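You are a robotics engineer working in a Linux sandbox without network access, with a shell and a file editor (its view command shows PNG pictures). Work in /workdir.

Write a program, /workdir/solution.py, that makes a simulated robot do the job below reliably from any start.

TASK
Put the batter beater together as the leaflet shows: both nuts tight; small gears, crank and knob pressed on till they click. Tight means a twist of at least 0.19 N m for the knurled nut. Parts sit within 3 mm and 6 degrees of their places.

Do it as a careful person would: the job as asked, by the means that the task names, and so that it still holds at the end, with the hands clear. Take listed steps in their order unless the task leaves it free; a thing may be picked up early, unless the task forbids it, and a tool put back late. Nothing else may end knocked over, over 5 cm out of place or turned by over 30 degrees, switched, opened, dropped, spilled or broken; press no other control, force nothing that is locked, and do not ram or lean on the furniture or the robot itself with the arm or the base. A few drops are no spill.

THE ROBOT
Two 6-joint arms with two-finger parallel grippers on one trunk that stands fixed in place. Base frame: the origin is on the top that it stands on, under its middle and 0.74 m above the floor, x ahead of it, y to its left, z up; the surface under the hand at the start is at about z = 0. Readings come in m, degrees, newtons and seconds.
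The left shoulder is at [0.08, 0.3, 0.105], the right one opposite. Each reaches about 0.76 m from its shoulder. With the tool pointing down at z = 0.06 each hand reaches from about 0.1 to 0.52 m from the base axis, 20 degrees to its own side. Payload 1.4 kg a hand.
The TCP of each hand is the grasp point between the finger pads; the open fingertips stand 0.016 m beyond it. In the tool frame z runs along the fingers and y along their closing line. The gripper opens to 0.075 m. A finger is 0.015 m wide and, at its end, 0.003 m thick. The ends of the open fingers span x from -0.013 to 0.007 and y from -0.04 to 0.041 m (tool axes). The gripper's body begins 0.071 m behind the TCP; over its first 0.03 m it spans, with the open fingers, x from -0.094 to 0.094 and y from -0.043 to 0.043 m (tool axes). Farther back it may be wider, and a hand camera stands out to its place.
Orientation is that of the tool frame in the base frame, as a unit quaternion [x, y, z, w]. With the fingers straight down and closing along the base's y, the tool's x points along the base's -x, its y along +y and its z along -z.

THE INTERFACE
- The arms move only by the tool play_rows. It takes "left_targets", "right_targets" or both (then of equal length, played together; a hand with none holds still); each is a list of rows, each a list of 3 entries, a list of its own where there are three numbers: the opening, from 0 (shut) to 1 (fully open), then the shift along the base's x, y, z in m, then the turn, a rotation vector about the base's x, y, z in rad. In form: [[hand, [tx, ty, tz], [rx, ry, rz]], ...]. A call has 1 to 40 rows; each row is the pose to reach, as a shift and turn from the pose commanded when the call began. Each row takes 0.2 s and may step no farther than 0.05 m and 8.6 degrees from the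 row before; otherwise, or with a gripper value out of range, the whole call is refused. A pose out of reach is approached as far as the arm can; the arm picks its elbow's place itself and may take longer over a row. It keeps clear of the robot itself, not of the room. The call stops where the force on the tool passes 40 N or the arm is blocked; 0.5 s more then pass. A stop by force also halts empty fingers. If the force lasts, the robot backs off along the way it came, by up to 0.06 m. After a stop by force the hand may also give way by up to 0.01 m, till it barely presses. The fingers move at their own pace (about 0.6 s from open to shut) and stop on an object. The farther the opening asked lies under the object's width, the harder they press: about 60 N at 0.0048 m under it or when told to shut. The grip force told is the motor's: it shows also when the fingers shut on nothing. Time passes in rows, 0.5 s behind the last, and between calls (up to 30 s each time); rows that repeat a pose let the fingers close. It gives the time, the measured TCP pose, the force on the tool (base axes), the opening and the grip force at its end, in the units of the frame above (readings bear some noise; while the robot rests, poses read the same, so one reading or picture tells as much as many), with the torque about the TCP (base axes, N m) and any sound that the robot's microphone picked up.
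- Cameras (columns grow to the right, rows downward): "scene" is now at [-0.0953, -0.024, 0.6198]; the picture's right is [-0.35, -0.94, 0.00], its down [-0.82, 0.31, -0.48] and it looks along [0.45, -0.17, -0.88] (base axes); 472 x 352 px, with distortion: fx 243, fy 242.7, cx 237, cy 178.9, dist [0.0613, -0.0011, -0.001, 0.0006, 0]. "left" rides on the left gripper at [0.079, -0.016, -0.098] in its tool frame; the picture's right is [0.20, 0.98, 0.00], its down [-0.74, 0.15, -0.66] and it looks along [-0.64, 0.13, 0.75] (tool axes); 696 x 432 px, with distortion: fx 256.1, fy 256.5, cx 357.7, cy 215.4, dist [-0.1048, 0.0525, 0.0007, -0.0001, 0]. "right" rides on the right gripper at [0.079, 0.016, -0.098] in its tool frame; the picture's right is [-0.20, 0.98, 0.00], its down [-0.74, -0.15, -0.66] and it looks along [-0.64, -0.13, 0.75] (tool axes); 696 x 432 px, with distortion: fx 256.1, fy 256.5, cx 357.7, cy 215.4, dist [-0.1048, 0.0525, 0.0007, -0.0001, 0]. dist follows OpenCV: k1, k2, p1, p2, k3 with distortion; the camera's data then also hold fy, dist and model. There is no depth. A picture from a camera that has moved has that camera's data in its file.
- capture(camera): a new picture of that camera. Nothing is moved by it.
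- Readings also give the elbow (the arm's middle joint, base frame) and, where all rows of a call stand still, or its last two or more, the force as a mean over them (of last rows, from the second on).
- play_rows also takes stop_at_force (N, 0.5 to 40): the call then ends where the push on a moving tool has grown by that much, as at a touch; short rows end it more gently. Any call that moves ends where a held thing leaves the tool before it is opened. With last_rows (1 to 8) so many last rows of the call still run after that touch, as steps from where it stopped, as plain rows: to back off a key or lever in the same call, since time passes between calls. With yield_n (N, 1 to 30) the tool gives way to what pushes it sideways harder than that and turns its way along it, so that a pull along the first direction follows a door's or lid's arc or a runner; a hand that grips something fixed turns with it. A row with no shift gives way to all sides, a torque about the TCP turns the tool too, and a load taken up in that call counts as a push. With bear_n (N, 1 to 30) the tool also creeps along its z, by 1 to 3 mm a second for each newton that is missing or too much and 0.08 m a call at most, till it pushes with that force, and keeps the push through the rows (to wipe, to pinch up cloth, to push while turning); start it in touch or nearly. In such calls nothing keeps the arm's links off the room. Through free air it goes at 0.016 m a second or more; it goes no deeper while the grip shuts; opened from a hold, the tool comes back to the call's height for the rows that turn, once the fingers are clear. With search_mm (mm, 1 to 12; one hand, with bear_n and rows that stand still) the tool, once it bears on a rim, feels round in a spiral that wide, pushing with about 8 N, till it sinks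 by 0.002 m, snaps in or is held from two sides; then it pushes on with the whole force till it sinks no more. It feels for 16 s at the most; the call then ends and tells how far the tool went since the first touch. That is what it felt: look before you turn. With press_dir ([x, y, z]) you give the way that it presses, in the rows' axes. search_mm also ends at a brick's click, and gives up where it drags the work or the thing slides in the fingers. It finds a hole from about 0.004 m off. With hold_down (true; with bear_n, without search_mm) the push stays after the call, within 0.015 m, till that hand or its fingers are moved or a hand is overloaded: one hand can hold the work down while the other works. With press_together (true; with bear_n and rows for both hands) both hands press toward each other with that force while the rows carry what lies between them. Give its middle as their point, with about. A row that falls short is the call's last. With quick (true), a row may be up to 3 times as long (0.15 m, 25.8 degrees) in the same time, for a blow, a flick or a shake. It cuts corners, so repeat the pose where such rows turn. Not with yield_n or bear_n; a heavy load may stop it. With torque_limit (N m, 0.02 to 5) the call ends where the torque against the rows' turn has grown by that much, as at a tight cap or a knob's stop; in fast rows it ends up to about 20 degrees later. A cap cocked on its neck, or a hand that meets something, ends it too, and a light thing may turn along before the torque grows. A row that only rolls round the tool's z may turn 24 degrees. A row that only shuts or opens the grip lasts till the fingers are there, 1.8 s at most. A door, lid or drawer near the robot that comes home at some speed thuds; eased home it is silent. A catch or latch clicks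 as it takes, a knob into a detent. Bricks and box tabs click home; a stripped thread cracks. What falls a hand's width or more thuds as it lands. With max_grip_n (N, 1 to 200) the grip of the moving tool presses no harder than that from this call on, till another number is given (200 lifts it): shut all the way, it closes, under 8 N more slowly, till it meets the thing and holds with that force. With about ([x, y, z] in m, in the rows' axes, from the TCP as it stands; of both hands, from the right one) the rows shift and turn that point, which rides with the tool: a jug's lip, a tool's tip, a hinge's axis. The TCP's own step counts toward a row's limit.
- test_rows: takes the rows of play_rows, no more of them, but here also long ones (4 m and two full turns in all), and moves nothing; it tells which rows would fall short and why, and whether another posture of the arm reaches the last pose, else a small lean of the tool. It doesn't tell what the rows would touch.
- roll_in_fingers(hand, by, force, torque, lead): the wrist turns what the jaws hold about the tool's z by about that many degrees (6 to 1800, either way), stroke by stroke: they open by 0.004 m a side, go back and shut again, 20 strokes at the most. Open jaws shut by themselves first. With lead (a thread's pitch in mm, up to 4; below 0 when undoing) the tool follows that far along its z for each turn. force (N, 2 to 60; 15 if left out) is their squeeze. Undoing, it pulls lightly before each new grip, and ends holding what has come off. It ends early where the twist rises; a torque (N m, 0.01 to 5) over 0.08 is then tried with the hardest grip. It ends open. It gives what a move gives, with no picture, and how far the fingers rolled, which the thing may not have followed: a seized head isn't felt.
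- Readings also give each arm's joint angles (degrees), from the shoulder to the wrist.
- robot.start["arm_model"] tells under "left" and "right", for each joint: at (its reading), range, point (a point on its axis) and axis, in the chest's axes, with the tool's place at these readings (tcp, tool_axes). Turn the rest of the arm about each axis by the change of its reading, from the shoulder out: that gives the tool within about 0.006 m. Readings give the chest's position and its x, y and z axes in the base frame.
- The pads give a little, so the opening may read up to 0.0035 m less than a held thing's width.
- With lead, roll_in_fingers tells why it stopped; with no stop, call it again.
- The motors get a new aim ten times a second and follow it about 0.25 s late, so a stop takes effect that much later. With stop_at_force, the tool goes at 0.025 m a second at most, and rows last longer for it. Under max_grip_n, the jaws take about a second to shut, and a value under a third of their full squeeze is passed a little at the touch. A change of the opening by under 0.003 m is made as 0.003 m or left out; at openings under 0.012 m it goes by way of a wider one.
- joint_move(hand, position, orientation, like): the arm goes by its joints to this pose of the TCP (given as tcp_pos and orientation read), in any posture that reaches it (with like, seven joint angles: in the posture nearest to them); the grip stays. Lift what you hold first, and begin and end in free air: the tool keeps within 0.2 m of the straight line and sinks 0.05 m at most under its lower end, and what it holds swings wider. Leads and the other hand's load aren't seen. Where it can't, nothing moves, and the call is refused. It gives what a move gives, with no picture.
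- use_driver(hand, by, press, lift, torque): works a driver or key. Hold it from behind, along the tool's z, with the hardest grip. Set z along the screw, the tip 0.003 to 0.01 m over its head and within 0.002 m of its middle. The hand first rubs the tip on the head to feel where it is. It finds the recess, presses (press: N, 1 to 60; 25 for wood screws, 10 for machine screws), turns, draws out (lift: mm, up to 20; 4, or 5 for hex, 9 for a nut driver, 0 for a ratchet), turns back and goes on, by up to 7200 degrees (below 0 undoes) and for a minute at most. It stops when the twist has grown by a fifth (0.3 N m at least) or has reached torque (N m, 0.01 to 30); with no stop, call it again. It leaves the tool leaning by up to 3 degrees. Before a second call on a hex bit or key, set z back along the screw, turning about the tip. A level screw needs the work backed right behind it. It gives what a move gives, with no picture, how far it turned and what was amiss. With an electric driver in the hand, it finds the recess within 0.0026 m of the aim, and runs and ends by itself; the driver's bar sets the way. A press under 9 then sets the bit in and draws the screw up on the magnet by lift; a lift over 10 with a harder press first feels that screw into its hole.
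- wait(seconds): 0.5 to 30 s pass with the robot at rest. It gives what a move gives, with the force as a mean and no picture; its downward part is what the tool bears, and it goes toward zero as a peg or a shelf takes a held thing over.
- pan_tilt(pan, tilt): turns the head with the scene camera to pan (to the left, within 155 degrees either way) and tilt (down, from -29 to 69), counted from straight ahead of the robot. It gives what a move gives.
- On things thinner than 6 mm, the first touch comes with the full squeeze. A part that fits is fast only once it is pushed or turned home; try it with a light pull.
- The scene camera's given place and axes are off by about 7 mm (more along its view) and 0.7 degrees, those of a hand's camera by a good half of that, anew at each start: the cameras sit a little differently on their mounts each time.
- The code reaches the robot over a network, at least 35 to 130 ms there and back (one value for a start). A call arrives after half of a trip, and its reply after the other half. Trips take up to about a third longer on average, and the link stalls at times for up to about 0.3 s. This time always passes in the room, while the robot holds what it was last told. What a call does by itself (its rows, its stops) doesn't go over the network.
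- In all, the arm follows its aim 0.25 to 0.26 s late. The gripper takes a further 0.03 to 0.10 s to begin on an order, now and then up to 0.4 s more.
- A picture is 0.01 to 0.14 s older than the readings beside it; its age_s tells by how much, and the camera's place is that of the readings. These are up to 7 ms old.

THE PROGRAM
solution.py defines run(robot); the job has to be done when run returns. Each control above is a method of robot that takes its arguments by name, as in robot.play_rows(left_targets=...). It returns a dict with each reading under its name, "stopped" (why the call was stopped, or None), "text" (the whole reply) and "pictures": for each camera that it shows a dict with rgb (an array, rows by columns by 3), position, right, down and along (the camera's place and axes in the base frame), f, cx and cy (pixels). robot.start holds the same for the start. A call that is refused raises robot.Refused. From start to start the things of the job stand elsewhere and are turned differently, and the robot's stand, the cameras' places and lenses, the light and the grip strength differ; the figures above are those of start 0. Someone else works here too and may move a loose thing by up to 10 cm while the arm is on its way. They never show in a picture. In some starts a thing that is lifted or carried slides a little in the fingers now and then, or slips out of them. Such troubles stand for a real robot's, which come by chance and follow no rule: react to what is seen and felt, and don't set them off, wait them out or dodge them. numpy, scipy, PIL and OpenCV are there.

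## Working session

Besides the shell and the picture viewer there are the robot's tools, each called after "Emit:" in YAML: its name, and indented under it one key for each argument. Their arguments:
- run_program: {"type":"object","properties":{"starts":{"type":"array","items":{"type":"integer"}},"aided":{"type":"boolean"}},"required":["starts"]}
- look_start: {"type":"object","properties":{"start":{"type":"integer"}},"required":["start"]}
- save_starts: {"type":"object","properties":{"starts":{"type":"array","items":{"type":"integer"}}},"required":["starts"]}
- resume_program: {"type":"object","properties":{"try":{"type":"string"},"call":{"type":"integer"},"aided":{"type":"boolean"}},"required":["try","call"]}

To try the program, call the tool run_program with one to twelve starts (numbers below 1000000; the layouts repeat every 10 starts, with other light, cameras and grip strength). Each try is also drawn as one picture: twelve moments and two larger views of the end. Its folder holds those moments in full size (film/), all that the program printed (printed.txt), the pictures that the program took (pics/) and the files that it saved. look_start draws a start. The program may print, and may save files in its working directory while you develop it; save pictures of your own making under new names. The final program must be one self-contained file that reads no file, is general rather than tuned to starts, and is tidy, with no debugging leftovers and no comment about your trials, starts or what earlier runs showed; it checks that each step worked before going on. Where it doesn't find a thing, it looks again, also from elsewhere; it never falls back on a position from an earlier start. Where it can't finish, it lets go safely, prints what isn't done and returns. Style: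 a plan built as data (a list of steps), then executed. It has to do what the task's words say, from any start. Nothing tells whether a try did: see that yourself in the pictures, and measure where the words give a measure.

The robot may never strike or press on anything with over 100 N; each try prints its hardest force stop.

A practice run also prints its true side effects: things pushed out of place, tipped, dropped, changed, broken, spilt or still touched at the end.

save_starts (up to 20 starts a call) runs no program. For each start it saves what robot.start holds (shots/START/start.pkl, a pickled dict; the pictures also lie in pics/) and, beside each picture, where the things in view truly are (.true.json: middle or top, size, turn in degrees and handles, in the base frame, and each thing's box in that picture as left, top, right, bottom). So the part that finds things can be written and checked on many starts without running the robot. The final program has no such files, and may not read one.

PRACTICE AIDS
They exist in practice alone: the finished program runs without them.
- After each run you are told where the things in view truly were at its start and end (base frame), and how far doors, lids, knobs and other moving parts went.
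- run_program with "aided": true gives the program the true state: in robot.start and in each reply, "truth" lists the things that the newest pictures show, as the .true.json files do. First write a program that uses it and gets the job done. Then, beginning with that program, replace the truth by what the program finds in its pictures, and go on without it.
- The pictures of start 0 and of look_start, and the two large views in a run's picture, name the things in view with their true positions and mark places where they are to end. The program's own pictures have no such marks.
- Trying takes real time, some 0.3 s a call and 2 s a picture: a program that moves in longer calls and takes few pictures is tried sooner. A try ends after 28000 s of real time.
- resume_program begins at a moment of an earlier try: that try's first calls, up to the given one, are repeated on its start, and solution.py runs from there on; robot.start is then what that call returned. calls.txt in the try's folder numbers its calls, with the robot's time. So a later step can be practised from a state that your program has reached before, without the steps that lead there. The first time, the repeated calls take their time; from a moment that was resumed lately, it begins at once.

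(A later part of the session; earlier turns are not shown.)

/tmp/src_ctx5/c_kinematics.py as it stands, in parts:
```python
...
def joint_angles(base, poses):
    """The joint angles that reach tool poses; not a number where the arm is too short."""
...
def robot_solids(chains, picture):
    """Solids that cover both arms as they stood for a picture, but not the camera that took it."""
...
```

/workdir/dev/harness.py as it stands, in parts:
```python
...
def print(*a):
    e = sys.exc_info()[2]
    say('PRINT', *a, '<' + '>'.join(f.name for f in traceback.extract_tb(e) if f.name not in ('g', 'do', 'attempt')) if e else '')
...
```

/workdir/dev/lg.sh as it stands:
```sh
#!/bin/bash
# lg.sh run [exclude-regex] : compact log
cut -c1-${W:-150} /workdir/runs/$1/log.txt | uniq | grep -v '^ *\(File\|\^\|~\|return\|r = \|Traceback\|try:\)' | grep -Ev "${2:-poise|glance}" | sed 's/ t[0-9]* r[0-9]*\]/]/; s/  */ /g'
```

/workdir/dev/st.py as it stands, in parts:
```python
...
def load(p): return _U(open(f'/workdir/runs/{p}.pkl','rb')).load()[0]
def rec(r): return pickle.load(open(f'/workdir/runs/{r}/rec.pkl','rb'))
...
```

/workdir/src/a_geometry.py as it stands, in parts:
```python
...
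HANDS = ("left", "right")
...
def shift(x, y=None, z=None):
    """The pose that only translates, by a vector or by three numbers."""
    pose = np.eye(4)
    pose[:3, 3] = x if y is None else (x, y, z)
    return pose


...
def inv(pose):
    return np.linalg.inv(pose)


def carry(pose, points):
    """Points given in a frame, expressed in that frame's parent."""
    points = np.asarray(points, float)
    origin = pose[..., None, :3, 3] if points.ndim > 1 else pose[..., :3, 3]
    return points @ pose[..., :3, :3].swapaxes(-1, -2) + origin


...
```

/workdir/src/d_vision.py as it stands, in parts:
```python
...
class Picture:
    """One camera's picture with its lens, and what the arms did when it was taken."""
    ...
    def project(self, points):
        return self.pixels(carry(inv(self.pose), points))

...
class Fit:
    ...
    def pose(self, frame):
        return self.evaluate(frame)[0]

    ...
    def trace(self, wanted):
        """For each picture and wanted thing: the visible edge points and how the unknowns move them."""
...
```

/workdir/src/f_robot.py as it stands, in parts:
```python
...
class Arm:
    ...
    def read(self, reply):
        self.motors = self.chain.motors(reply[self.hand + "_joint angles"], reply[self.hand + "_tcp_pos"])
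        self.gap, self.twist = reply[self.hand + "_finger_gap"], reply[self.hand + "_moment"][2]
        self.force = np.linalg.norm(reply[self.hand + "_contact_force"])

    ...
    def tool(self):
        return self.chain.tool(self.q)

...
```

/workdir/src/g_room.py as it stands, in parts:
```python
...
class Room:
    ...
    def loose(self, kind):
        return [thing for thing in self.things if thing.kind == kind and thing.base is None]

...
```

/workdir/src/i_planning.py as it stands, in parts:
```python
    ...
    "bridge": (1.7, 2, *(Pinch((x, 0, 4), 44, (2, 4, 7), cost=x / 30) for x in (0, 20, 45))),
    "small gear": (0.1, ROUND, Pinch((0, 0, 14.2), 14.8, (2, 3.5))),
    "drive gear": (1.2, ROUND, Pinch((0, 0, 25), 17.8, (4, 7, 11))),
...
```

```bash
cd /workdir; f(){ echo == $1; W=400 dev/lg.sh 024_start$1 'LOOK|poise' | sed 's/ cams .*//; s/ M \[.*//; s/small gear/sg/g; s/push \[ *-0. -0./push [/; s/() moved//' | awk -v a=$2 -v b=$3 '{n=substr($1,2)+0} n>=a && n<=b' | cut -c1-150; }; f 13 280 315; f 18 255 300; f 14 225 380 | grep -v 'glance sg' 
```

```text
== 13
[280] took gap 12.9 N 58.0 off [-1.3 0. -0. ] [ 0. -0. -0.2]
[282] glance sg 0.39 moved [4.6 0.3 4.8] [-0.4 1.2 -0.1]
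[282] glance sg 0.37 moved [3.6 0.1 6.4] [-0.9 1.7 -0.1]
[282] glance sg 0.40 moved [2.2 0.1 8.2] [-0.5 -0.7 -0.7]
[288] glance sg 0.49 moved [ 1.6 -0.4 -0.5] [ 0.7 0.2 -0.3]
[288] glance sg 0.51 moved [ 1.6 -0.2 -0.2] [ 2.7 1.2 -1.3]
[288] glance sg 0.48 moved [ 1.5 -0. -0.2] [ 3.5 2. -1.6]
[293] glance sg 0.47 moved [ 0. -0.3 0.2] [ 0.1 -0.5 -0.2]
[293] glance sg 0.55 moved [-0.6 0.2 3. ] [3.8 6.8 0.4]
[293] glance sg 0.65 moved [-9.7 -0.6 -0.2] [ -0.7 3.4 -15.5]
[296] glance sg 0.70 moved [-1.5 -0.4 4. ] [-0.8 0.6 -0.1]
[296] glance sg 0.60 moved [-1.1 0.1 3.8] [ 1.8 11.6 0.4]
[296] glance sg 0.46 moved [2.3 0. 2.3] [ 1.8 -23.3 0.3]
[299] dip 1x left 0.7 dq [-0. 2.46 -0.05 0.06 -0.11 0. ]
[299] height 5.9 of 13.2 [ 0.1 -0.7 5.9] [ 0.7 -0.7 -0. ]
[300] push [ -6.]  [-1.1 0.8 -2.9] F [0.7, 1.2, 4.7]
[301] push [ -11.]  [ 0.5 0.1 -0.1] F [0.1, 0.6, 10.7]
[302] push [ -16.]  [ 0. -0.3 -0.1] F [-0.8, -1.3, 13.3]
[303] push [ -21.]  [-0.2 0.5 0.2] F [0.8, 0.3, 20.8]
[304] push [ -26.]  [-0.9 0.6 -0.1] F [-0.4, -1.8, 22.2]
[305] push [ -30.]  [ 0.2 -1. -3.7] F [-0.5, -1.4, 24.9]
[306] push [ -33.]  [-0.1 0.3 -1.4] F [-1.1, -2.0, 27.9]
[307] push [ -36.]  [-0.5 0.5 -0.1] F [-0.9, -3.5, 30.7]
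[308] push [ -39.]  [0.4 0.1 0.3] F [-1.8, -0.9, 33.6]
[309] push [ -39.]  [ 0.1 -0.1 -0.2] F [-0.8, -1.9, 34.2]
[309] PRINT second sg: the second sg does not click <fasten>press
[310] push [ -2.]  [ 2. -1.1 5.4] F [1.6, 1.9, 4.4]
[312] STEP second sg
[314] glance sg 0.36 moved [ 2.9 2.8 -2. ] [-0.6 1.3 -0. ]
[314] glance sg 0.30 moved [ 0.8 1.1 -8.5] [-0.3 -0.5 0. ]
== 18
[257] dip 1x left 0.2 dq [-0.05 1.07 -0.02 0.09 0.12 -0. ]
[258] took gap 13.0 N 56.5 off [ 2.1 -0. -0. ] [-0.1 0.3 -0. ]
[260] glance sg 0.50 moved [-2.2 0. -1.4] [ 0.1 1.8 -0.2]
[260] glance sg 0.73 moved [-2. -0. -0.8] [ 0.4 6.1 -0.5]
[260] glance sg 0.84 moved [-4.5 -0. 4.5] [ 0.2 13.8 -1.1]
[266] glance sg 0.57 moved [-1. 0.1 2.2] [-0.1 -0.4 0.2]
[266] glance sg 0.74 moved [-1.4 0. 2.5] [-3. -6.6 4.9]
[266] glance sg 0.52 moved [-13.1 0.1 23.4] [-5.8 -9.1 4.5]
[270] glance sg 0.47 moved [ 0.3 -0.4 -0.2] [0.3 1.7 0.3]
[270] glance sg 0.58 moved [ 5.8 0.6 12. ] [-6. 0.9 -4.2]
[270] glance sg 0.46 moved [-3. 0.1 26. ] [-3.2 -3.7 -0.9]
[271] dip 1x left 7.5 dq [ 0.32 0.7 -0. -0.01 0.28 0.09]
[271] height 12.7 of 13.2 [ 0.5 1.2 12.7] [ 0.5 1.2 -0.7]
[272] rub () off [1. 4.7 7.9]
[272] height 14.1 of 13.2 [ 4.8 -0.7 14.1] [-0.7 -1.4 0.4]
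[273] rub () off [1.1 3.2 9.7]
[273] height 13.9 of 13.2 [ 3.3 -0.9 13.9] [-0.6 -1.4 0.4]
[276] glance sg 0.49 moved [-0. -0. -0.3] [ 0.1 0.7 -0.2]
[276] glance sg 0.50 moved [-1.7 -0. 2. ] [-0.3 1.9 1.1]
[276] glance sg 0.45 moved [-3.4 -0.1 3.9] [ 9.1 -19.2 -4.5]
[279] glance sg 0.45 moved [ 0.3 0. -0.1] [-0.1 0.9 0.1]
[279] glance sg 0.62 moved [ 6.7 0.7 10.6] [-6.6 2.2 -4.9]
[279] glance sg 0.63 moved [ 6.6 0.3 10.7] [-10.3 1.6 -7.8]
[284] glance sg 0.57 moved [-0. 0.2 -0.1] [-0.4 0.6 0.1]
[284] glance sg 0.54 moved [-1.9 -0. 3.3] [-1.8 -2.2 4.3]
[284] glance sg 0.54 moved [ 0.7 -0.2 -0.1] [16.7 -5.9 -0.1]
[286] dip 1x left 2.7 dq [ 0.01 1.52 0.14 -0.28 -0.11 0. ]
[286] height 7.9 of 13.2 [ 0.5 -0.7 7.9] [0.2 0.3 0.1]
[287] push [ -6.]  [-2. -0.2 -2.3] F [1.8, 2.9, 6.9]
[288] push [ -11.]  [-10.7 -5.6 -16.2] F [-0.2, 1.1, 10.9]
[289] TEXT play_rows stops so far: 1 / stopped in row 4 (right hand): the arm was blocked; the commanded pose is now the measured one
[289] PRINT second sg: the right arm was stopped: stopped in row 4 (right hand): the arm was blocked; the commanded pose is now the measured one <fast
[290] TEXT play_rows stops so far: 1
[290] push [ -2.]  [-3.1 -5.1 -7.5] F [0.3, 0.8, 4.2]
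[292] STEP second sg
[294] glance sg 0.42 moved [-3.1 1.8 -5.8] [-0.7 -1. -0. ]
[298] glance sg 0.61 moved [-0.2 5. -6.3] [-1.9 -0.8 0. ]
[298] glance sg 0.37 moved [-0. 2.8 9.3] [ 0. 0.3 -0. ]
[298] CHECK second sg True [-0.2 5. -6.3] [-1.9 -0.8 0. ] bridge[317, 240, 123]y90.0t4 gear[302, 185, 127]y2.0t4 gear[318, 272, 130]y-34.0t0
[298] TAKE sg left p10 w14.8 c2.3 at [323.2 194.9 123.1] up 1.00
== 14
[236] dip 1x left 3.9 dq [ 0.19 2.51 -0.1 -0.35 -0.09 -0.12]
[236] height 9.1 of 13.2 [3. 5.1 9.1] [ 0.3 -0.4 0. ]
[245] dip 1x left 12.8 dq [ 0.1 0.69 -0.28 -0.06 0.01 0.08]
[245] height 18.0 of 13.2 [ 0.6 0.9 18. ] [-0.5 -0.6 0.3]
[246] rub () off [-0.1 1.2 11.9]
[246] height 18.1 of 13.2 [-0.2 1.2 18.1] [ 1.6 -0.3 0.2]
[247] rub () off [-0.2 1.9 14.1]
[247] height 18.3 of 13.2 [-0.3 1.9 18.3] [ 1.7 -0.5 0.2]
[248] rub () off [0.2 4.4 7.1]
[248] height 12.3 of 13.2 [ 2.9 4.7 12.2] [ 1.4 -0.3 0.6]
[249] rub () off [6. 4.7 5.9]
[249] height 11.1 of 13.2 [ 2.7 5. 11.1] [ 1.3 -1.1 -0.4]
[250] rub () off [2.1 2.7 4.4]
[250] height 9.6 of 13.2 [1.7 5.9 9.6] [ 0.8 -0.6 -0. ]
[251] rub () off [3.2 7.6 5. ]
[251] height 10.2 of 13.2 [ 2.9 4.9 10.2] [ 1.6 -0.9 0.3]
[258] dip 1x left 13.6 dq [ 0.22 0.97 -0.39 -0.59 -0.1 0.08]
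[258] height 18.8 of 13.2 [-0.2 3.7 18.8] [ 0.3 -0.6 0.4]
[259] rub () off [1.6 4.3 6.5]
[259] height 12.7 of 13.2 [ 1.2 4.6 12.6] [ 1.2 -0.9 0.2]
[260] rub () off [2.1 4.8 6.7]
[260] height 10.9 of 13.2 [ 1.7 5.1 10.8] [ 1.5 -1. 0. ]
[261] rub () off [-0.1 1.5 2.2]
[261] height 7.4 of 13.2 [3.5 5.9 7.3] [ 0.5 -0.2 0.1]
[262] PRINT first sg: the first sg does not go onto its pins <thread
[263] PUT DOWN [506.3 -99.2 7.8] [ 0.2 -0.6 -60. ]
[268] push [ -2.]  [-0.9 -0.5 -1.1] F [0.0, 0.7, 1.5]
[270] STEP first sg
[270] TAKE sg right p20 w14.8 c2.4 at [506.2 -99.2 16.9] up 1.00
[276] PRINT first sg: the sg is not where it was <fetch>take
[339] STEP first sg
[339] TAKE sg right p50 w14.8 c3.0 at [536.9 -88. 12.8] up 0.90
[349] dip 3x left 0.0 dq [-0.13 0.4 0.66 -0.4 0.1 -0.12]
[350] took gap 12.9 N 57.8 off [-0.9 -0. -0.1] [-0.1 0.1 -0.4]
[371] dip 1x left 4.1 dq [ 0.01 1.79 -0.09 -0.2 0.11 -0.11]
[371] height 9.3 of 13.2 [-0.1 0.9 9.2] [-0.4 0. 0.2]
[372] rub () off [ 0.2 -0. 1.6]
[372] height 7.8 of 13.2 [0.2 0.1 7.8] [ 0.2 -0. 0.1]
[373] push [ -6.]  [ 0.9 -0.8 -0.5] F [-0.1, -1.6, 6.8]
[374] push [ -11.]  [-2.3 -0.6 -2.4] F [0.0, -3.2, 10.7]
[375] TEXT play_rows stops so far: 1 / stopped in row 4 (right hand): the arm was blocked; the commanded pose is now the measured one
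[375] PRINT first sg: the right arm was stopped: stopped in row 4 (right hand): the arm was blocked; the commanded pose is now the measured one <faste
[376] TEXT play_rows stops so far: 1
[376] push [ -2.]  [ 0.5 -1. -0.2] F [0.2, 0.5, 2.8]
[378] TEXT play_rows heard: thud / stops so far: 1
[378] STEP first sg
```

```bash
cd /workdir; ls runs/024_start10 | head -20; ls runs/024_start10/pics | head -8; ls runs/024_start10/pics | wc -l; du -sh runs; df -h . | tail -1; cat dev/sv2.py; sed -n 175,230p src/b1_solids.py; tail -3 runs/024_start10/calls.txt | cut -c1-200; sed -n 211,213p runs/024_start10/calls.txt | cut -c1-200
```

```text
calls.txt
film
film.png
g0062_pot.jpg
g0069_pot.jpg
g0075_pot.jpg
g0080_pot.jpg
g0085_pot.jpg
g0096_pot.jpg
g0102_beater.jpg
g0110_beater.jpg
g0116_beater.jpg
g0121_beater.jpg
g0124_beater.jpg
g0132_beater.jpg
g0138_beater.jpg
g0146_beater.jpg
g0152_beater.jpg
g0156_beater.jpg
g0161_beater.jpg
000_left.json
000_left.png
000_right.json
000_right.png
000_scene.json
000_scene.png
011_left.json
011_left.png
420
2.6G	runs
/dev/vda        252G  5.4G   76G   7% /
# offline replay of a run's survey: sv2.py run_startN [kinds to debug]
exec(open('/workdir/dev/det1.py').read().split("if __name__")[0])
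def run_pictures(run,upto=60):
    R=pickle.load(open(f'/workdir/runs/{run}/rec.pkl','rb'));P=[];ch={h:Chain(h) for h in HANDS};drift={}
    caps=[int(l.split()[0]) for l in open(f'/workdir/runs/{run}/calls.txt') if 'capture' in l]
    files=sorted(f for f in glob.glob(f'/workdir/runs/{run}/pics/*.png') if '/000_' not in f)
    for c,f in zip(caps,files):
        if c>upto:break
        d=json.load(open(f[:-4]+'.json'));d['rgb']=cv2.imread(f)[...,::-1];cam=f.split('_')[-1][:-4];p=Picture(cam,d)
        for h in HANDS:
            r=[r for r in R if r[0]<=c and r[1]==h][-1];lag=r[4][-1]-r[6]
            p.joints[h]=r[6]-BACKLASH*np.tanh(lag/(.2*DEG))-SAG*STIFFNESS*lag;p.gaps[h]=r[7]
        if cam in HANDS:p.pose=ch[cam].tool(p.joints[cam])@ch[cam].mount
        P.append(p)
        if sum(q.camera=='scene' for q in P)==3:break
    return ch,P
_ex=Search.examine;LOGS=[]
def examine(self,kind,poses):
    m,p=_ex(self,kind,poses);LOGS.append((kind,round(m,2),(carry(p,SHAPES[kind].middle)*1e3).round().tolist(),round(heading(p[:3,0])/DEG),round(p[2,2],2)));return m,p
Search.examine=examine
if __name__=='__main__':
    ch,P=run_pictures(sys.argv[1]);room=Room(None);room.level=0
    C=Calibration(ch,P);C.by_landmarks();Search(room,P).find(['stand']);C.level_by(room.first('stand'))
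    for kinds in (LARGE,SMALL,SMALL):
        if any(map(room.lacks,kinds)):
            Search(room,P).find(kinds);C.by_things(room.things)
    print('lacks',[k for k in LOOKS if room.lacks(k)])
    for l in LOGS:
        if l[0] in sys.argv[2:] or (len(sys.argv)==2 and l[1]>.5):print(l)
    for p in P:p.slopes=p.grain=p.features=None
    pickle.dump((ch,P,[(t.kind,t.pose) for t in room.things]),open('/tmp/sv2.pkl','wb'))
    def edges(self, eye, spacing):
        """Edge rows as seen from the eye, about this angle apart, with their piece's number."""
        rows = []
        for number, piece in enumerate(self.pieces):
            distance = max(np.linalg.norm(eye - [*piece.at, piece.profile[:, 1].mean()]), 0.08)
            found = piece.edges(eye, spacing * distance)
            rows.append(np.c_[found, np.full(len(found), number)])
        return np.vstack(rows)


class Gripper:
    """The fingers at a given gap and the hand behind them, in the tool's frame."""

    OUTER_EDGE = np.array([(5.9, 2.74, 14.53), (5.93, 7.62, -12.67), (5.84, 23.63, -50.73), (5.8, 24.5, -71)]) * MM
    FAR_EDGE = np.array([(-6.5, -0.12, 13.11), (-28.13, 0.75, -10.85), (-55.57, 2.86, -40.57), (-84, 4, -71)]) * MM
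    TIP_EDGE = np.array([(4.07, 0.1, 14.76), (-6.88, 0.08, 14.07)]) * MM
    SECTIONS = np.array([(16, -5, 0, 2.5), (-12, -29, 0.7, 7.5), (-51, -65, 2.9, 23.7), (-71, -84, 3.5, 24.5)]) * MM
    MIDDLE = 0.6 * MM * Y
    BODY = (((-0.094, -0.043, -0.102), (0.007, 0.043, -0.068)), ((-0.08, -0.036, -0.2), (-0.008, 0.036, -0.1)))
    CAMERA = (((0.062, -0.034, -0.126), (0.098, 0.034, -0.086)), ((-0.01, -0.02, -0.15), (0.07, 0.02, -0.11)))

    def __init__(self, gap):
        self.lines, pieces = [], [box_corners(*box) for box in self.BODY]
        for side in (1, -1):
            outer, far, tip = ((edge + gap / 2 * Y) * [1, side, 1] + self.MIDDLE
                               for edge in (self.OUTER_EDGE, self.FAR_EDGE, self.TIP_EDGE))
            self.lines += [outer[:2], outer[1:3], far[:2], far[1:3], tip]
            rings = [[(x, side * (y + gap / 2), z) for x in (6 * MM, back) for y in (inner, outside)]
                     for z, back, inner, outside in self.SECTIONS] + self.MIDDLE
            pieces += [rings[k:k + 2].reshape(-1, 3) for k in range(3)]
        self.solids = np.array([hull(piece) for piece in pieces])
        self.spheres = np.vstack([fill(*box) for box in self.BODY + self.CAMERA] + [self.finger(gap, side) for side in (1, -1)])

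    def finger(self, gap, side):
        spheres = []
        for z in np.array([14.6, 12, 8.7, 4.7, 0, -5.5, -12, -19, -27, -37, -49, -62]) * MM:
            back, inner, outer = (np.interp(-z, -self.SECTIONS[:, 0], column) for column in self.SECTIONS.T[1:])
            spheres.append(fill((back, gap / 2 + inner, z - (outer - inner) / 2), (6 * MM, gap / 2 + outer, z + (outer - inner) / 2)))
        return np.vstack(spheres) * [1, side, 1, 1] + np.r_[self.MIDDLE, 0]

    def edges(self, eye, spacing):
        rows = []
        for number, (start, end) in enumerate(self.lines):
            share = np.linspace(0.06, 0.94, 14)
            rows.append(np.c_[start + share[:, None] * (end - start), np.tile([*unit(end - start), 1], (14, 1)),
                              share, np.full(14, number)])
        return np.vstack(rows)


@functools.lru_cache(maxsize=None)
def gripper_at(tenths):
    return Gripper(tenths * 0.1 * MM)


def gripper(gap):
    return gripper_at(round(gap / (0.1 * MM)))
877 1947.0 s play_rows
878 1947.5 s test_rows
879 1951.6 s play_rows
211 433.7 s capture
212 435.6 s play_rows
213 439.4 s play_rows
```

```bash
cd /workdir; cat > dev/rp.py <<'EOF'
# replay helpers: pictures of a run with joints; from rp import *
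from st import *
import json,re,cv2,os
class Run:
    def __init__(s,run):
        s.run=run;s.dir=f'/workdir/runs/{run}';s.R=rec(run)
        caps=[int(l.split()[0]) for l in open(s.dir+'/calls.txt') if 'capture' in l]
        files=sorted((f for f in glob.glob(s.dir+'/pics/*.png') if '/000_' not in f),key=lambda f:int(os.path.basename(f).split('_')[0]))
        s.files=dict(zip(caps,files));s.states=sorted(int(f[-8:-4]) for f in glob.glob(s.dir+'/s[0-9]*.pkl'))
        s.log=open(s.dir+'/log.txt').read().splitlines()
    def job(s,call):
        return load(f'{s.run}/s{max(c for c in s.states if c<=call):04d}')
    def set(s,job,call):
        for h,arm in job.rig.arms.items():
            r=[r for r in s.R if r[0]<=call and r[1]==h][-1];arm.motors,arm.aim,arm.gap=r[6],r[4][-1],r[7]
    def pic(s,job,call):
        s.set(job,call);f=s.files[call];d=json.load(open(f[:-4]+'.json'));d['rgb']=cv2.imread(f)[...,::-1];cam=f.split('_')[-1][:-4];p=Picture(cam,d)
        if cam in HANDS:
            arm=job.rig.arms[cam]
            arm.motors=joint_angles(arm.chain.read_base,shift(-arm.camera_drift)@p.pose@inv(arm.chain.read_mount));p.pose=arm.tool@arm.chain.mount
        p.joints={h:a.q for h,a in job.rig.arms.items()};p.gaps={h:a.gap for h,a in job.rig.arms.items()};p.blockers=robot_solids(job.rig.chains,p)
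        return p
    def pics(s,job,call):
        return [s.pic(job,c) for c in ((call-1,call) if call-1 in s.files else (call,))]
def crop(p,point,half=0.018,size=400,marks=()):
    c=p.project(point);h=half*256/np.linalg.norm(carry(inv(p.pose),point));k=size/(2*h);x0,y0=c-h
    i=cv2.warpAffine(np.ascontiguousarray(p.rgb[...,::-1]),np.array([[k,0,-x0*k],[0,k,-y0*k]]),(size,size),flags=cv2.INTER_CUBIC)
    i=cv2.normalize(i,None,0,255,cv2.NORM_MINMAX)
    for px,col in marks:
        for q in px: cv2.circle(i,tuple(int(v) for v in (q-[x0,y0])*k*16),14,col,-1,cv2.LINE_AA,4)
    return np.ascontiguousarray(i[::-1,::-1])
def marks(fit,p,numbers):
    v=fit.views;fit.views=[w for w in v if w[0] is p];t=[(t['pixels'],(0,255,0)) for t in fit.trace(numbers)];fit.views=v;return t
def sheet(ims,cols,name):
    ims=ims+[0*ims[0]]*(-len(ims)%cols);cv2.imwrite(f'/workdir/v/{name}.jpg',np.vstack([np.hstack(ims[k:k+cols]) for k in range(0,len(ims),cols)]))
def label(i,t): cv2.putText(i,t,(3,14),0,.5,(0,255,255),1);return i
EOF
cat > /tmp/a.py <<'EOF'
from rp import *
ims=[]
for run,calls in (('024_start10',(211,253)),('024_start17',(199,230)),('024_start13',(243,270,260)),('024_start18',(266,))):
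    r=Run(run)
    for c in calls:
        job=r.job(c+6 if c in (253,230,270) else c)
        for p in r.pics(job,c):
            if c in (253,230,270): pt=job.built['first small gear'].middle
            elif c in (260,266):
                if p.camera!='left':continue
                pt=carry(job.rig.arms['right'].tool,[0,0,.018])
            else: pt=min((t.middle for t in job.room.loose('small gear')),key=lambda m:np.linalg.norm(m-p.pose[:3,3]))
            ims.append(label(crop(p,pt),f'{run} {c} {np.linalg.norm(pt-p.pose[:3,3]):.3f}'))
sheet(ims,4,'a')
EOF
PYTHONPATH=dev python3 /tmp/a.py
```

```text
Traceback (most recent call last):
  File "/tmp/a.py", line 1, in <module>
    from rp import *
  File "/workdir/dev/rp.py", line 2, in <module>
    from st import *
  File "/workdir/dev/st.py", line 5, in <module>
    exec(compile(src,'src','exec'),G); globals().update({k:v for k,v in G.items() if k!='__name__'})
    ~~~~^^^^^^^^^^^^^^^^^^^^^^^^^^^^^
  File "src", line 12, in <module>
ModuleNotFoundError: No module named 'cv2'
```

View /workdir/v/a.jpg

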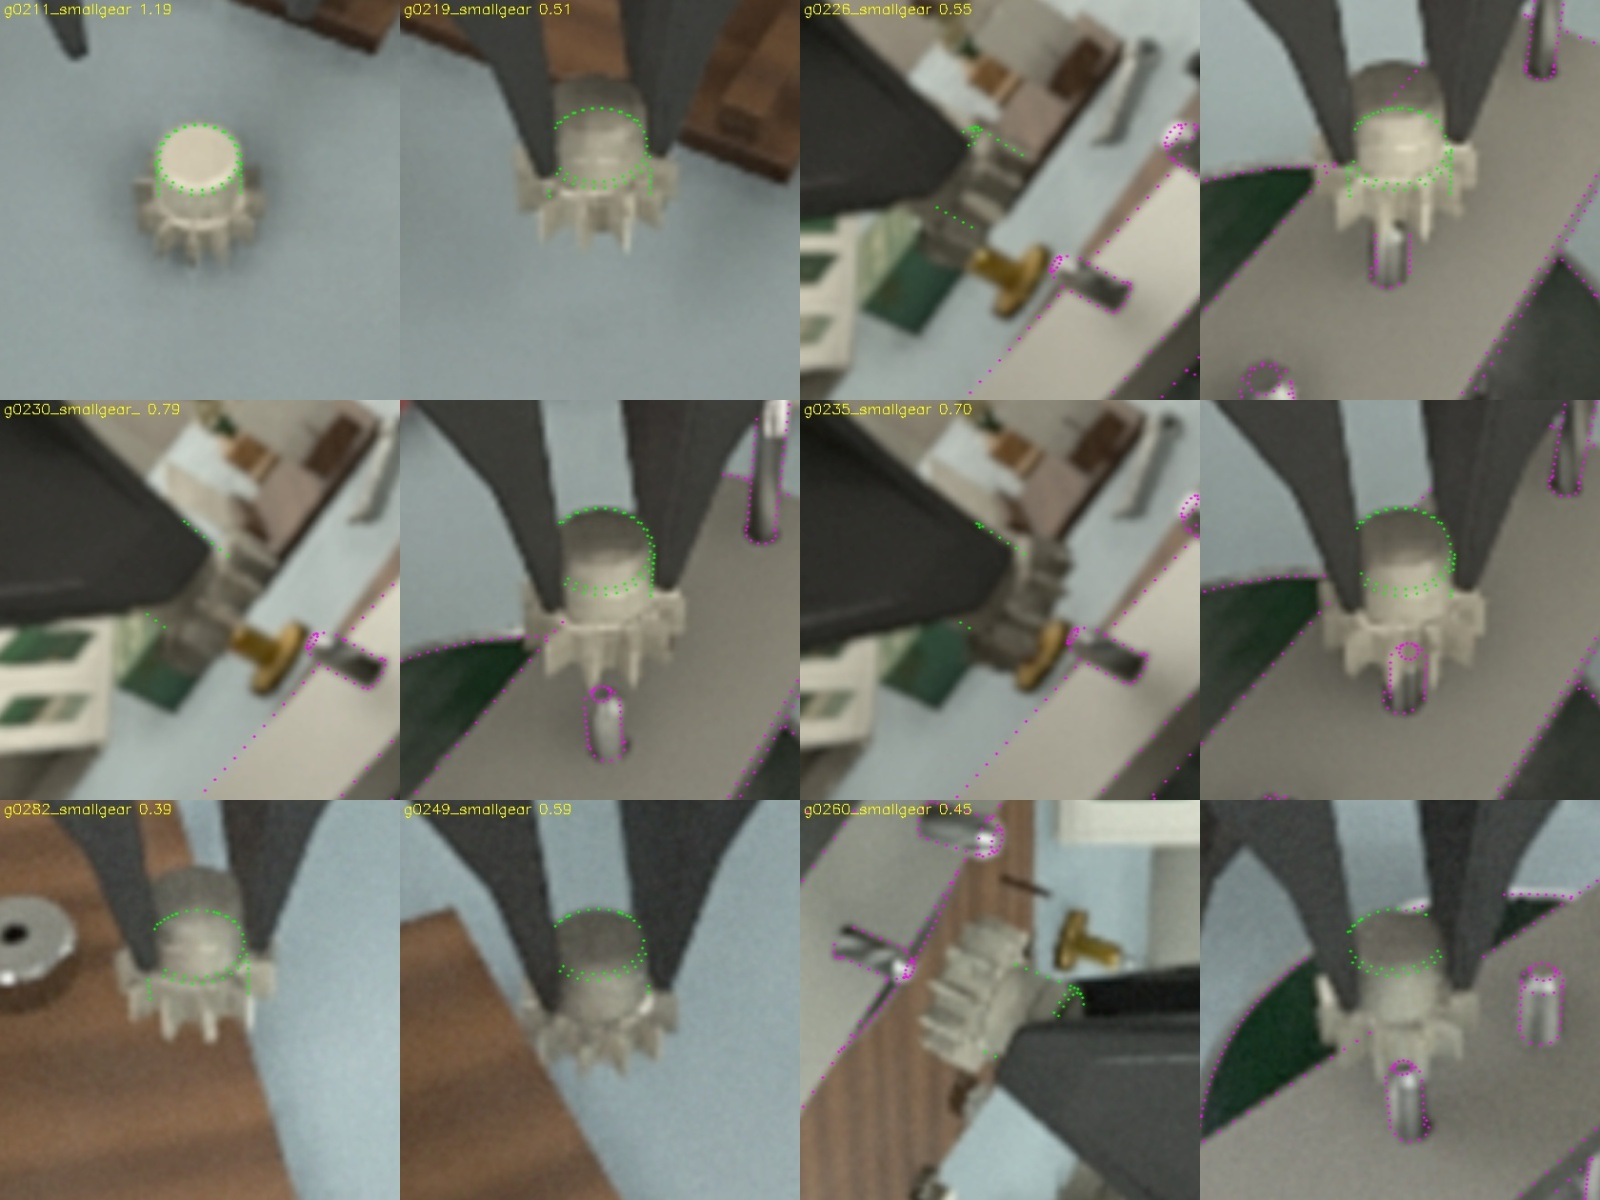

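```bash
cd /workdir; echo "$PYTHONPATH"; cat > dev/py <<'EOF'
#!/bin/bash
cd /workdir; PYTHONPATH=/workdir/dev:$PYTHONPATH OMP_NUM_THREADS=1 OPENBLAS_NUM_THREADS=1 exec python3 "$@"
EOF
chmod +x dev/py; dev/py /tmp/a.py && echo ok
```

```text
  File "/tmp/a.py", line 8, in <module>
    if c in (253,230,270): pt=job.built['first small gear'].middle
                              ~~~~~~~~~^^^^^^^^^^^^^^^^^^^^
KeyError: 'first small gear'
```

```bash
cd /workdir; sed -i 's/r.job(c+6 if/r.job(c+45 if/' /tmp/a.py; dev/py /tmp/a.py && echo ok
```

```text
ok
```

View /workdir/v/a.jpg

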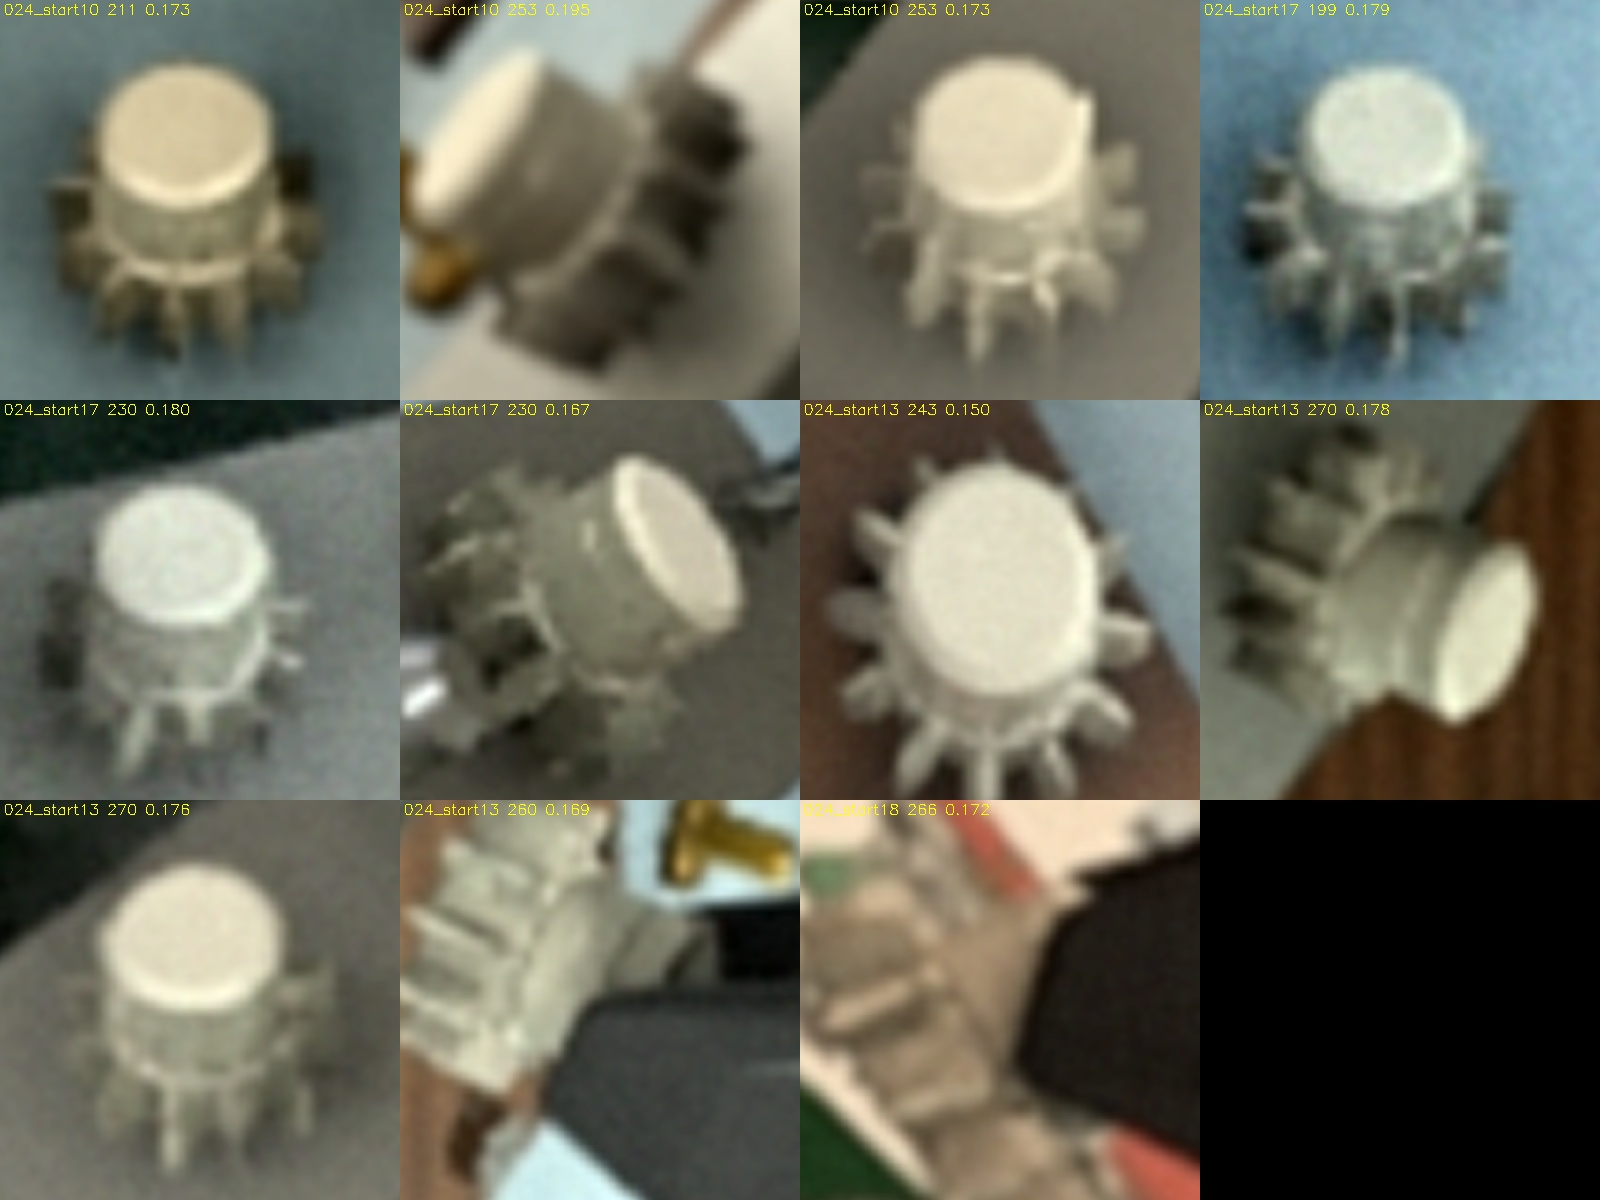

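```bash
cd /workdir; cat > dev/heldstat.py <<'EOF'
import re,glob,sys,collections,numpy as np
D=collections.defaultdict(list);big=[]
for f in sorted(glob.glob(f'/workdir/runs/{sys.argv[1]}_start*/log.txt')):
    held=False;last=None
    for l in open(f):
        m=re.match(r'\[(\d+) ',l)
        if not m:continue
        c=int(m[1])
        if 'TAKE' in l: pitch=re.search(r' p(-?\d+) ',l)[1];held=False;k=0
        if ' took ' in l: held=True
        if 'STEP' in l or 'PUT DOWN' in l or 'height' in l and 'nut' in kind or '-2.]' in l and 'push' in l: held=False
        g=re.search(r'glance (.*?) ([\d.]+) moved \[(.*?)\] \[(.*?)\]',l)
        if g:
            kind=g[1]
            if held and c!=last:
                v=np.array(g[3].split(),float);D[kind,k>0].append((float(g[2]),np.linalg.norm(v)))
                if np.linalg.norm(v)>1.8 and 'small' not in kind: big.append(f"{f.split('/')[3][-2:]}:{c} {kind} p{pitch} k{k} c{g[2]} {v} {g[4]}")
                k+=1
            last=c
for k in sorted(D):
    a=np.array(D[k]);print(k,len(a),'clear',np.percentile(a[:,0],[0,10,50]).round(2),'moved',np.percentile(a[:,1],[50,90,100]).round(1))
print('\n'.join(re.sub(' +',' ',b) for b in big))
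EOF
dev/py dev/heldstat.py 024
```

```text
('beater', False) 20 clear [0.79 1.16 1.44] moved [1.5 2.4 4.1]
('beater', True) 41 clear [0.96 1.02 1.18] moved [0.5 0.9 3.7]
('bridge', False) 8 clear [0.84 0.89 1.  ] moved [0.8 2.2 4. ]
('bridge', True) 21 clear [0.87 0.9  0.97] moved [0.1 0.7 3. ]
('cover', False) 5 clear [0.81 0.83 0.94] moved [1.4 2.3 2.8]
('cover', True) 13 clear [0.75 0.76 1.07] moved [0.3 1.9 2.9]
('crank', False) 9 clear [0.53 1.   1.2 ] moved [1.3 2.3 3.3]
('crank', True) 8 clear [1.06 1.13 1.25] moved [0.8 1.6 2.1]
('drive gear', False) 5 clear [0.75 0.88 1.09] moved [1.2 2.1 2.7]
('drive gear', True) 13 clear [0.83 0.86 0.96] moved [0.6 3.  5.6]
('knob', False) 4 clear [1.11 1.12 1.22] moved [1.3 2.1 2.3]
('knob', True) 7 clear [1.09 1.11 1.16] moved [0.5 1.4 1.6]
('nut', False) 13 clear [0.65 0.73 1.04] moved [1.1 1.2 2.1]
('nut', True) 23 clear [0.82 0.83 1.  ] moved [0.3 1.  1.8]
('pot', False) 10 clear [0.94 1.09 1.17] moved [1.1 2.9 3.1]
('pot', True) 27 clear [1.11 1.19 1.24] moved [0.4 1.9 2.3]
('sleeve', False) 10 clear [1.05 1.07 1.12] moved [0.8 1.6 2. ]
('sleeve', True) 24 clear [1.08 1.14 1.27] moved [0.3 1.  1.7]
('small gear', False) 21 clear [0.36 0.39 0.55] moved [1.1 4.2 6.7]
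('small gear', True) 73 clear [0.45 0.47 0.64] moved [0.5 2.2 4.3]
10:69 pot p30 k0 c1.44 [ 1.2 0.9 -1.3] 3.1 0.1 0.5
10:80 pot p30 k2 c1.40 [ 2.2 -0.1 -0.6] 0.1 -0.4 -0.3
10:183 bridge p40 k0 c1.03 [ 2.4 -0. 3.2] 0.3 0.1 0. 
10:812 crank p60 k0 c1.50 [-2.8 0.7 1.5] -0.3 -6.3 -0.2
10:823 crank p60 k2 c1.32 [ 1. -0.6 -1.7] 1.7 0. 0.6
12:69 pot p30 k0 c1.15 [-1.7 -0.3 2.3] -2.9 -0.7 -1.4
12:75 pot p30 k1 c1.33 [ 1.3 -0.4 -1.2] -0.5 0.8 -0.8
12:352 sleeve p20 k0 c1.18 [-1.9 -0.4 0.6] -0.7 -0.9 0.2
12:392 cover p30 k1 c1.07 [ 2.5 -0.1 -1.4] -0.7 -0. 0.2
12:422 nut p20 k0 c1.11 [-1.6 -0.1 1.3] 0.1 -0.3 -0.1
13:172 beater p40 k0 c1.19 [-1.2 0.1 2. ] -0. -0.4 -0.1
14:79 pot p20 k2 c1.28 [ 1.3 -0.3 -1.4] -0.8 0.2 -0.5
16:141 beater p130 k0 c0.79 [2.1 0.2 3.5] 0.6 3.2 0.6
16:171 beater p70 k0 c1.58 [ 1.8 -0. 2.7] -0.3 0.6 0.7
16:355 drive gear p20 k0 c0.75 [-2.2 -0.1 1.6] -1.1 -1.6 0.4
16:361 drive gear p20 k1 c0.88 [ 2.6 0.1 -2.3] 1.7 0.4 -0.6
16:473 cover p30 k0 c0.81 [-2.8 -0.1 0.2] 0. 0. 0.2
17:104 beater p40 k0 c1.37 [-1.1 -0.6 -1.8] 0.2 -1.9 0. 
17:110 beater p40 k1 c1.14 [ 2.1 0.3 -1.7] -0.5 2.4 0.4
17:179 bridge p30 k1 c0.99 [ 1.7 -0. 2.5] -0.4 0.3 0.6
17:291 drive gear p20 k1 c1.02 [ 2.8 -0.1 4.9] -0.3 0.5 0.1
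17:776 crank p80 k0 c1.35 [ 1.8 -0.1 0.9] 0.4 -0.5 1. 
17:809 knob p50 k0 c1.11 [ 1.5 -0.2 -1. ] -0.5 -2.2 0.4
17:844 knob p30 k0 c1.14 [-1.6 0.1 1.6] 1.1 2.5 -0.7
18:68 pot p30 k0 c1.15 [ 1.4 -0.4 -2.7] -1.6 0.2 -0.9
18:74 pot p30 k1 c1.19 [-1.7 0.4 1. ] -0.5 -0.5 -0.3
18:112 beater p30 k0 c1.31 [-1.3 0.1 1.4] 0.1 -0. -0.1
18:146 beater p30 k0 c1.41 [-1.8 0.1 -0.1] 0.5 -0.2 -0.2
19:101 beater p20 k0 c1.56 [-1.6 0.2 0.9] -0.2 0.1 0. 
19:108 beater p20 k1 c1.18 [-2.9 0.4 2.3] -0.5 -0.4 0.1
19:138 beater p30 k0 c1.51 [-1.5 0.2 1.5] -0.1 -0. 0. 
19:764 cover p-20 k1 c1.12 [-2.1 0.1 -0.9] 0.4 -0.4 0.2
```

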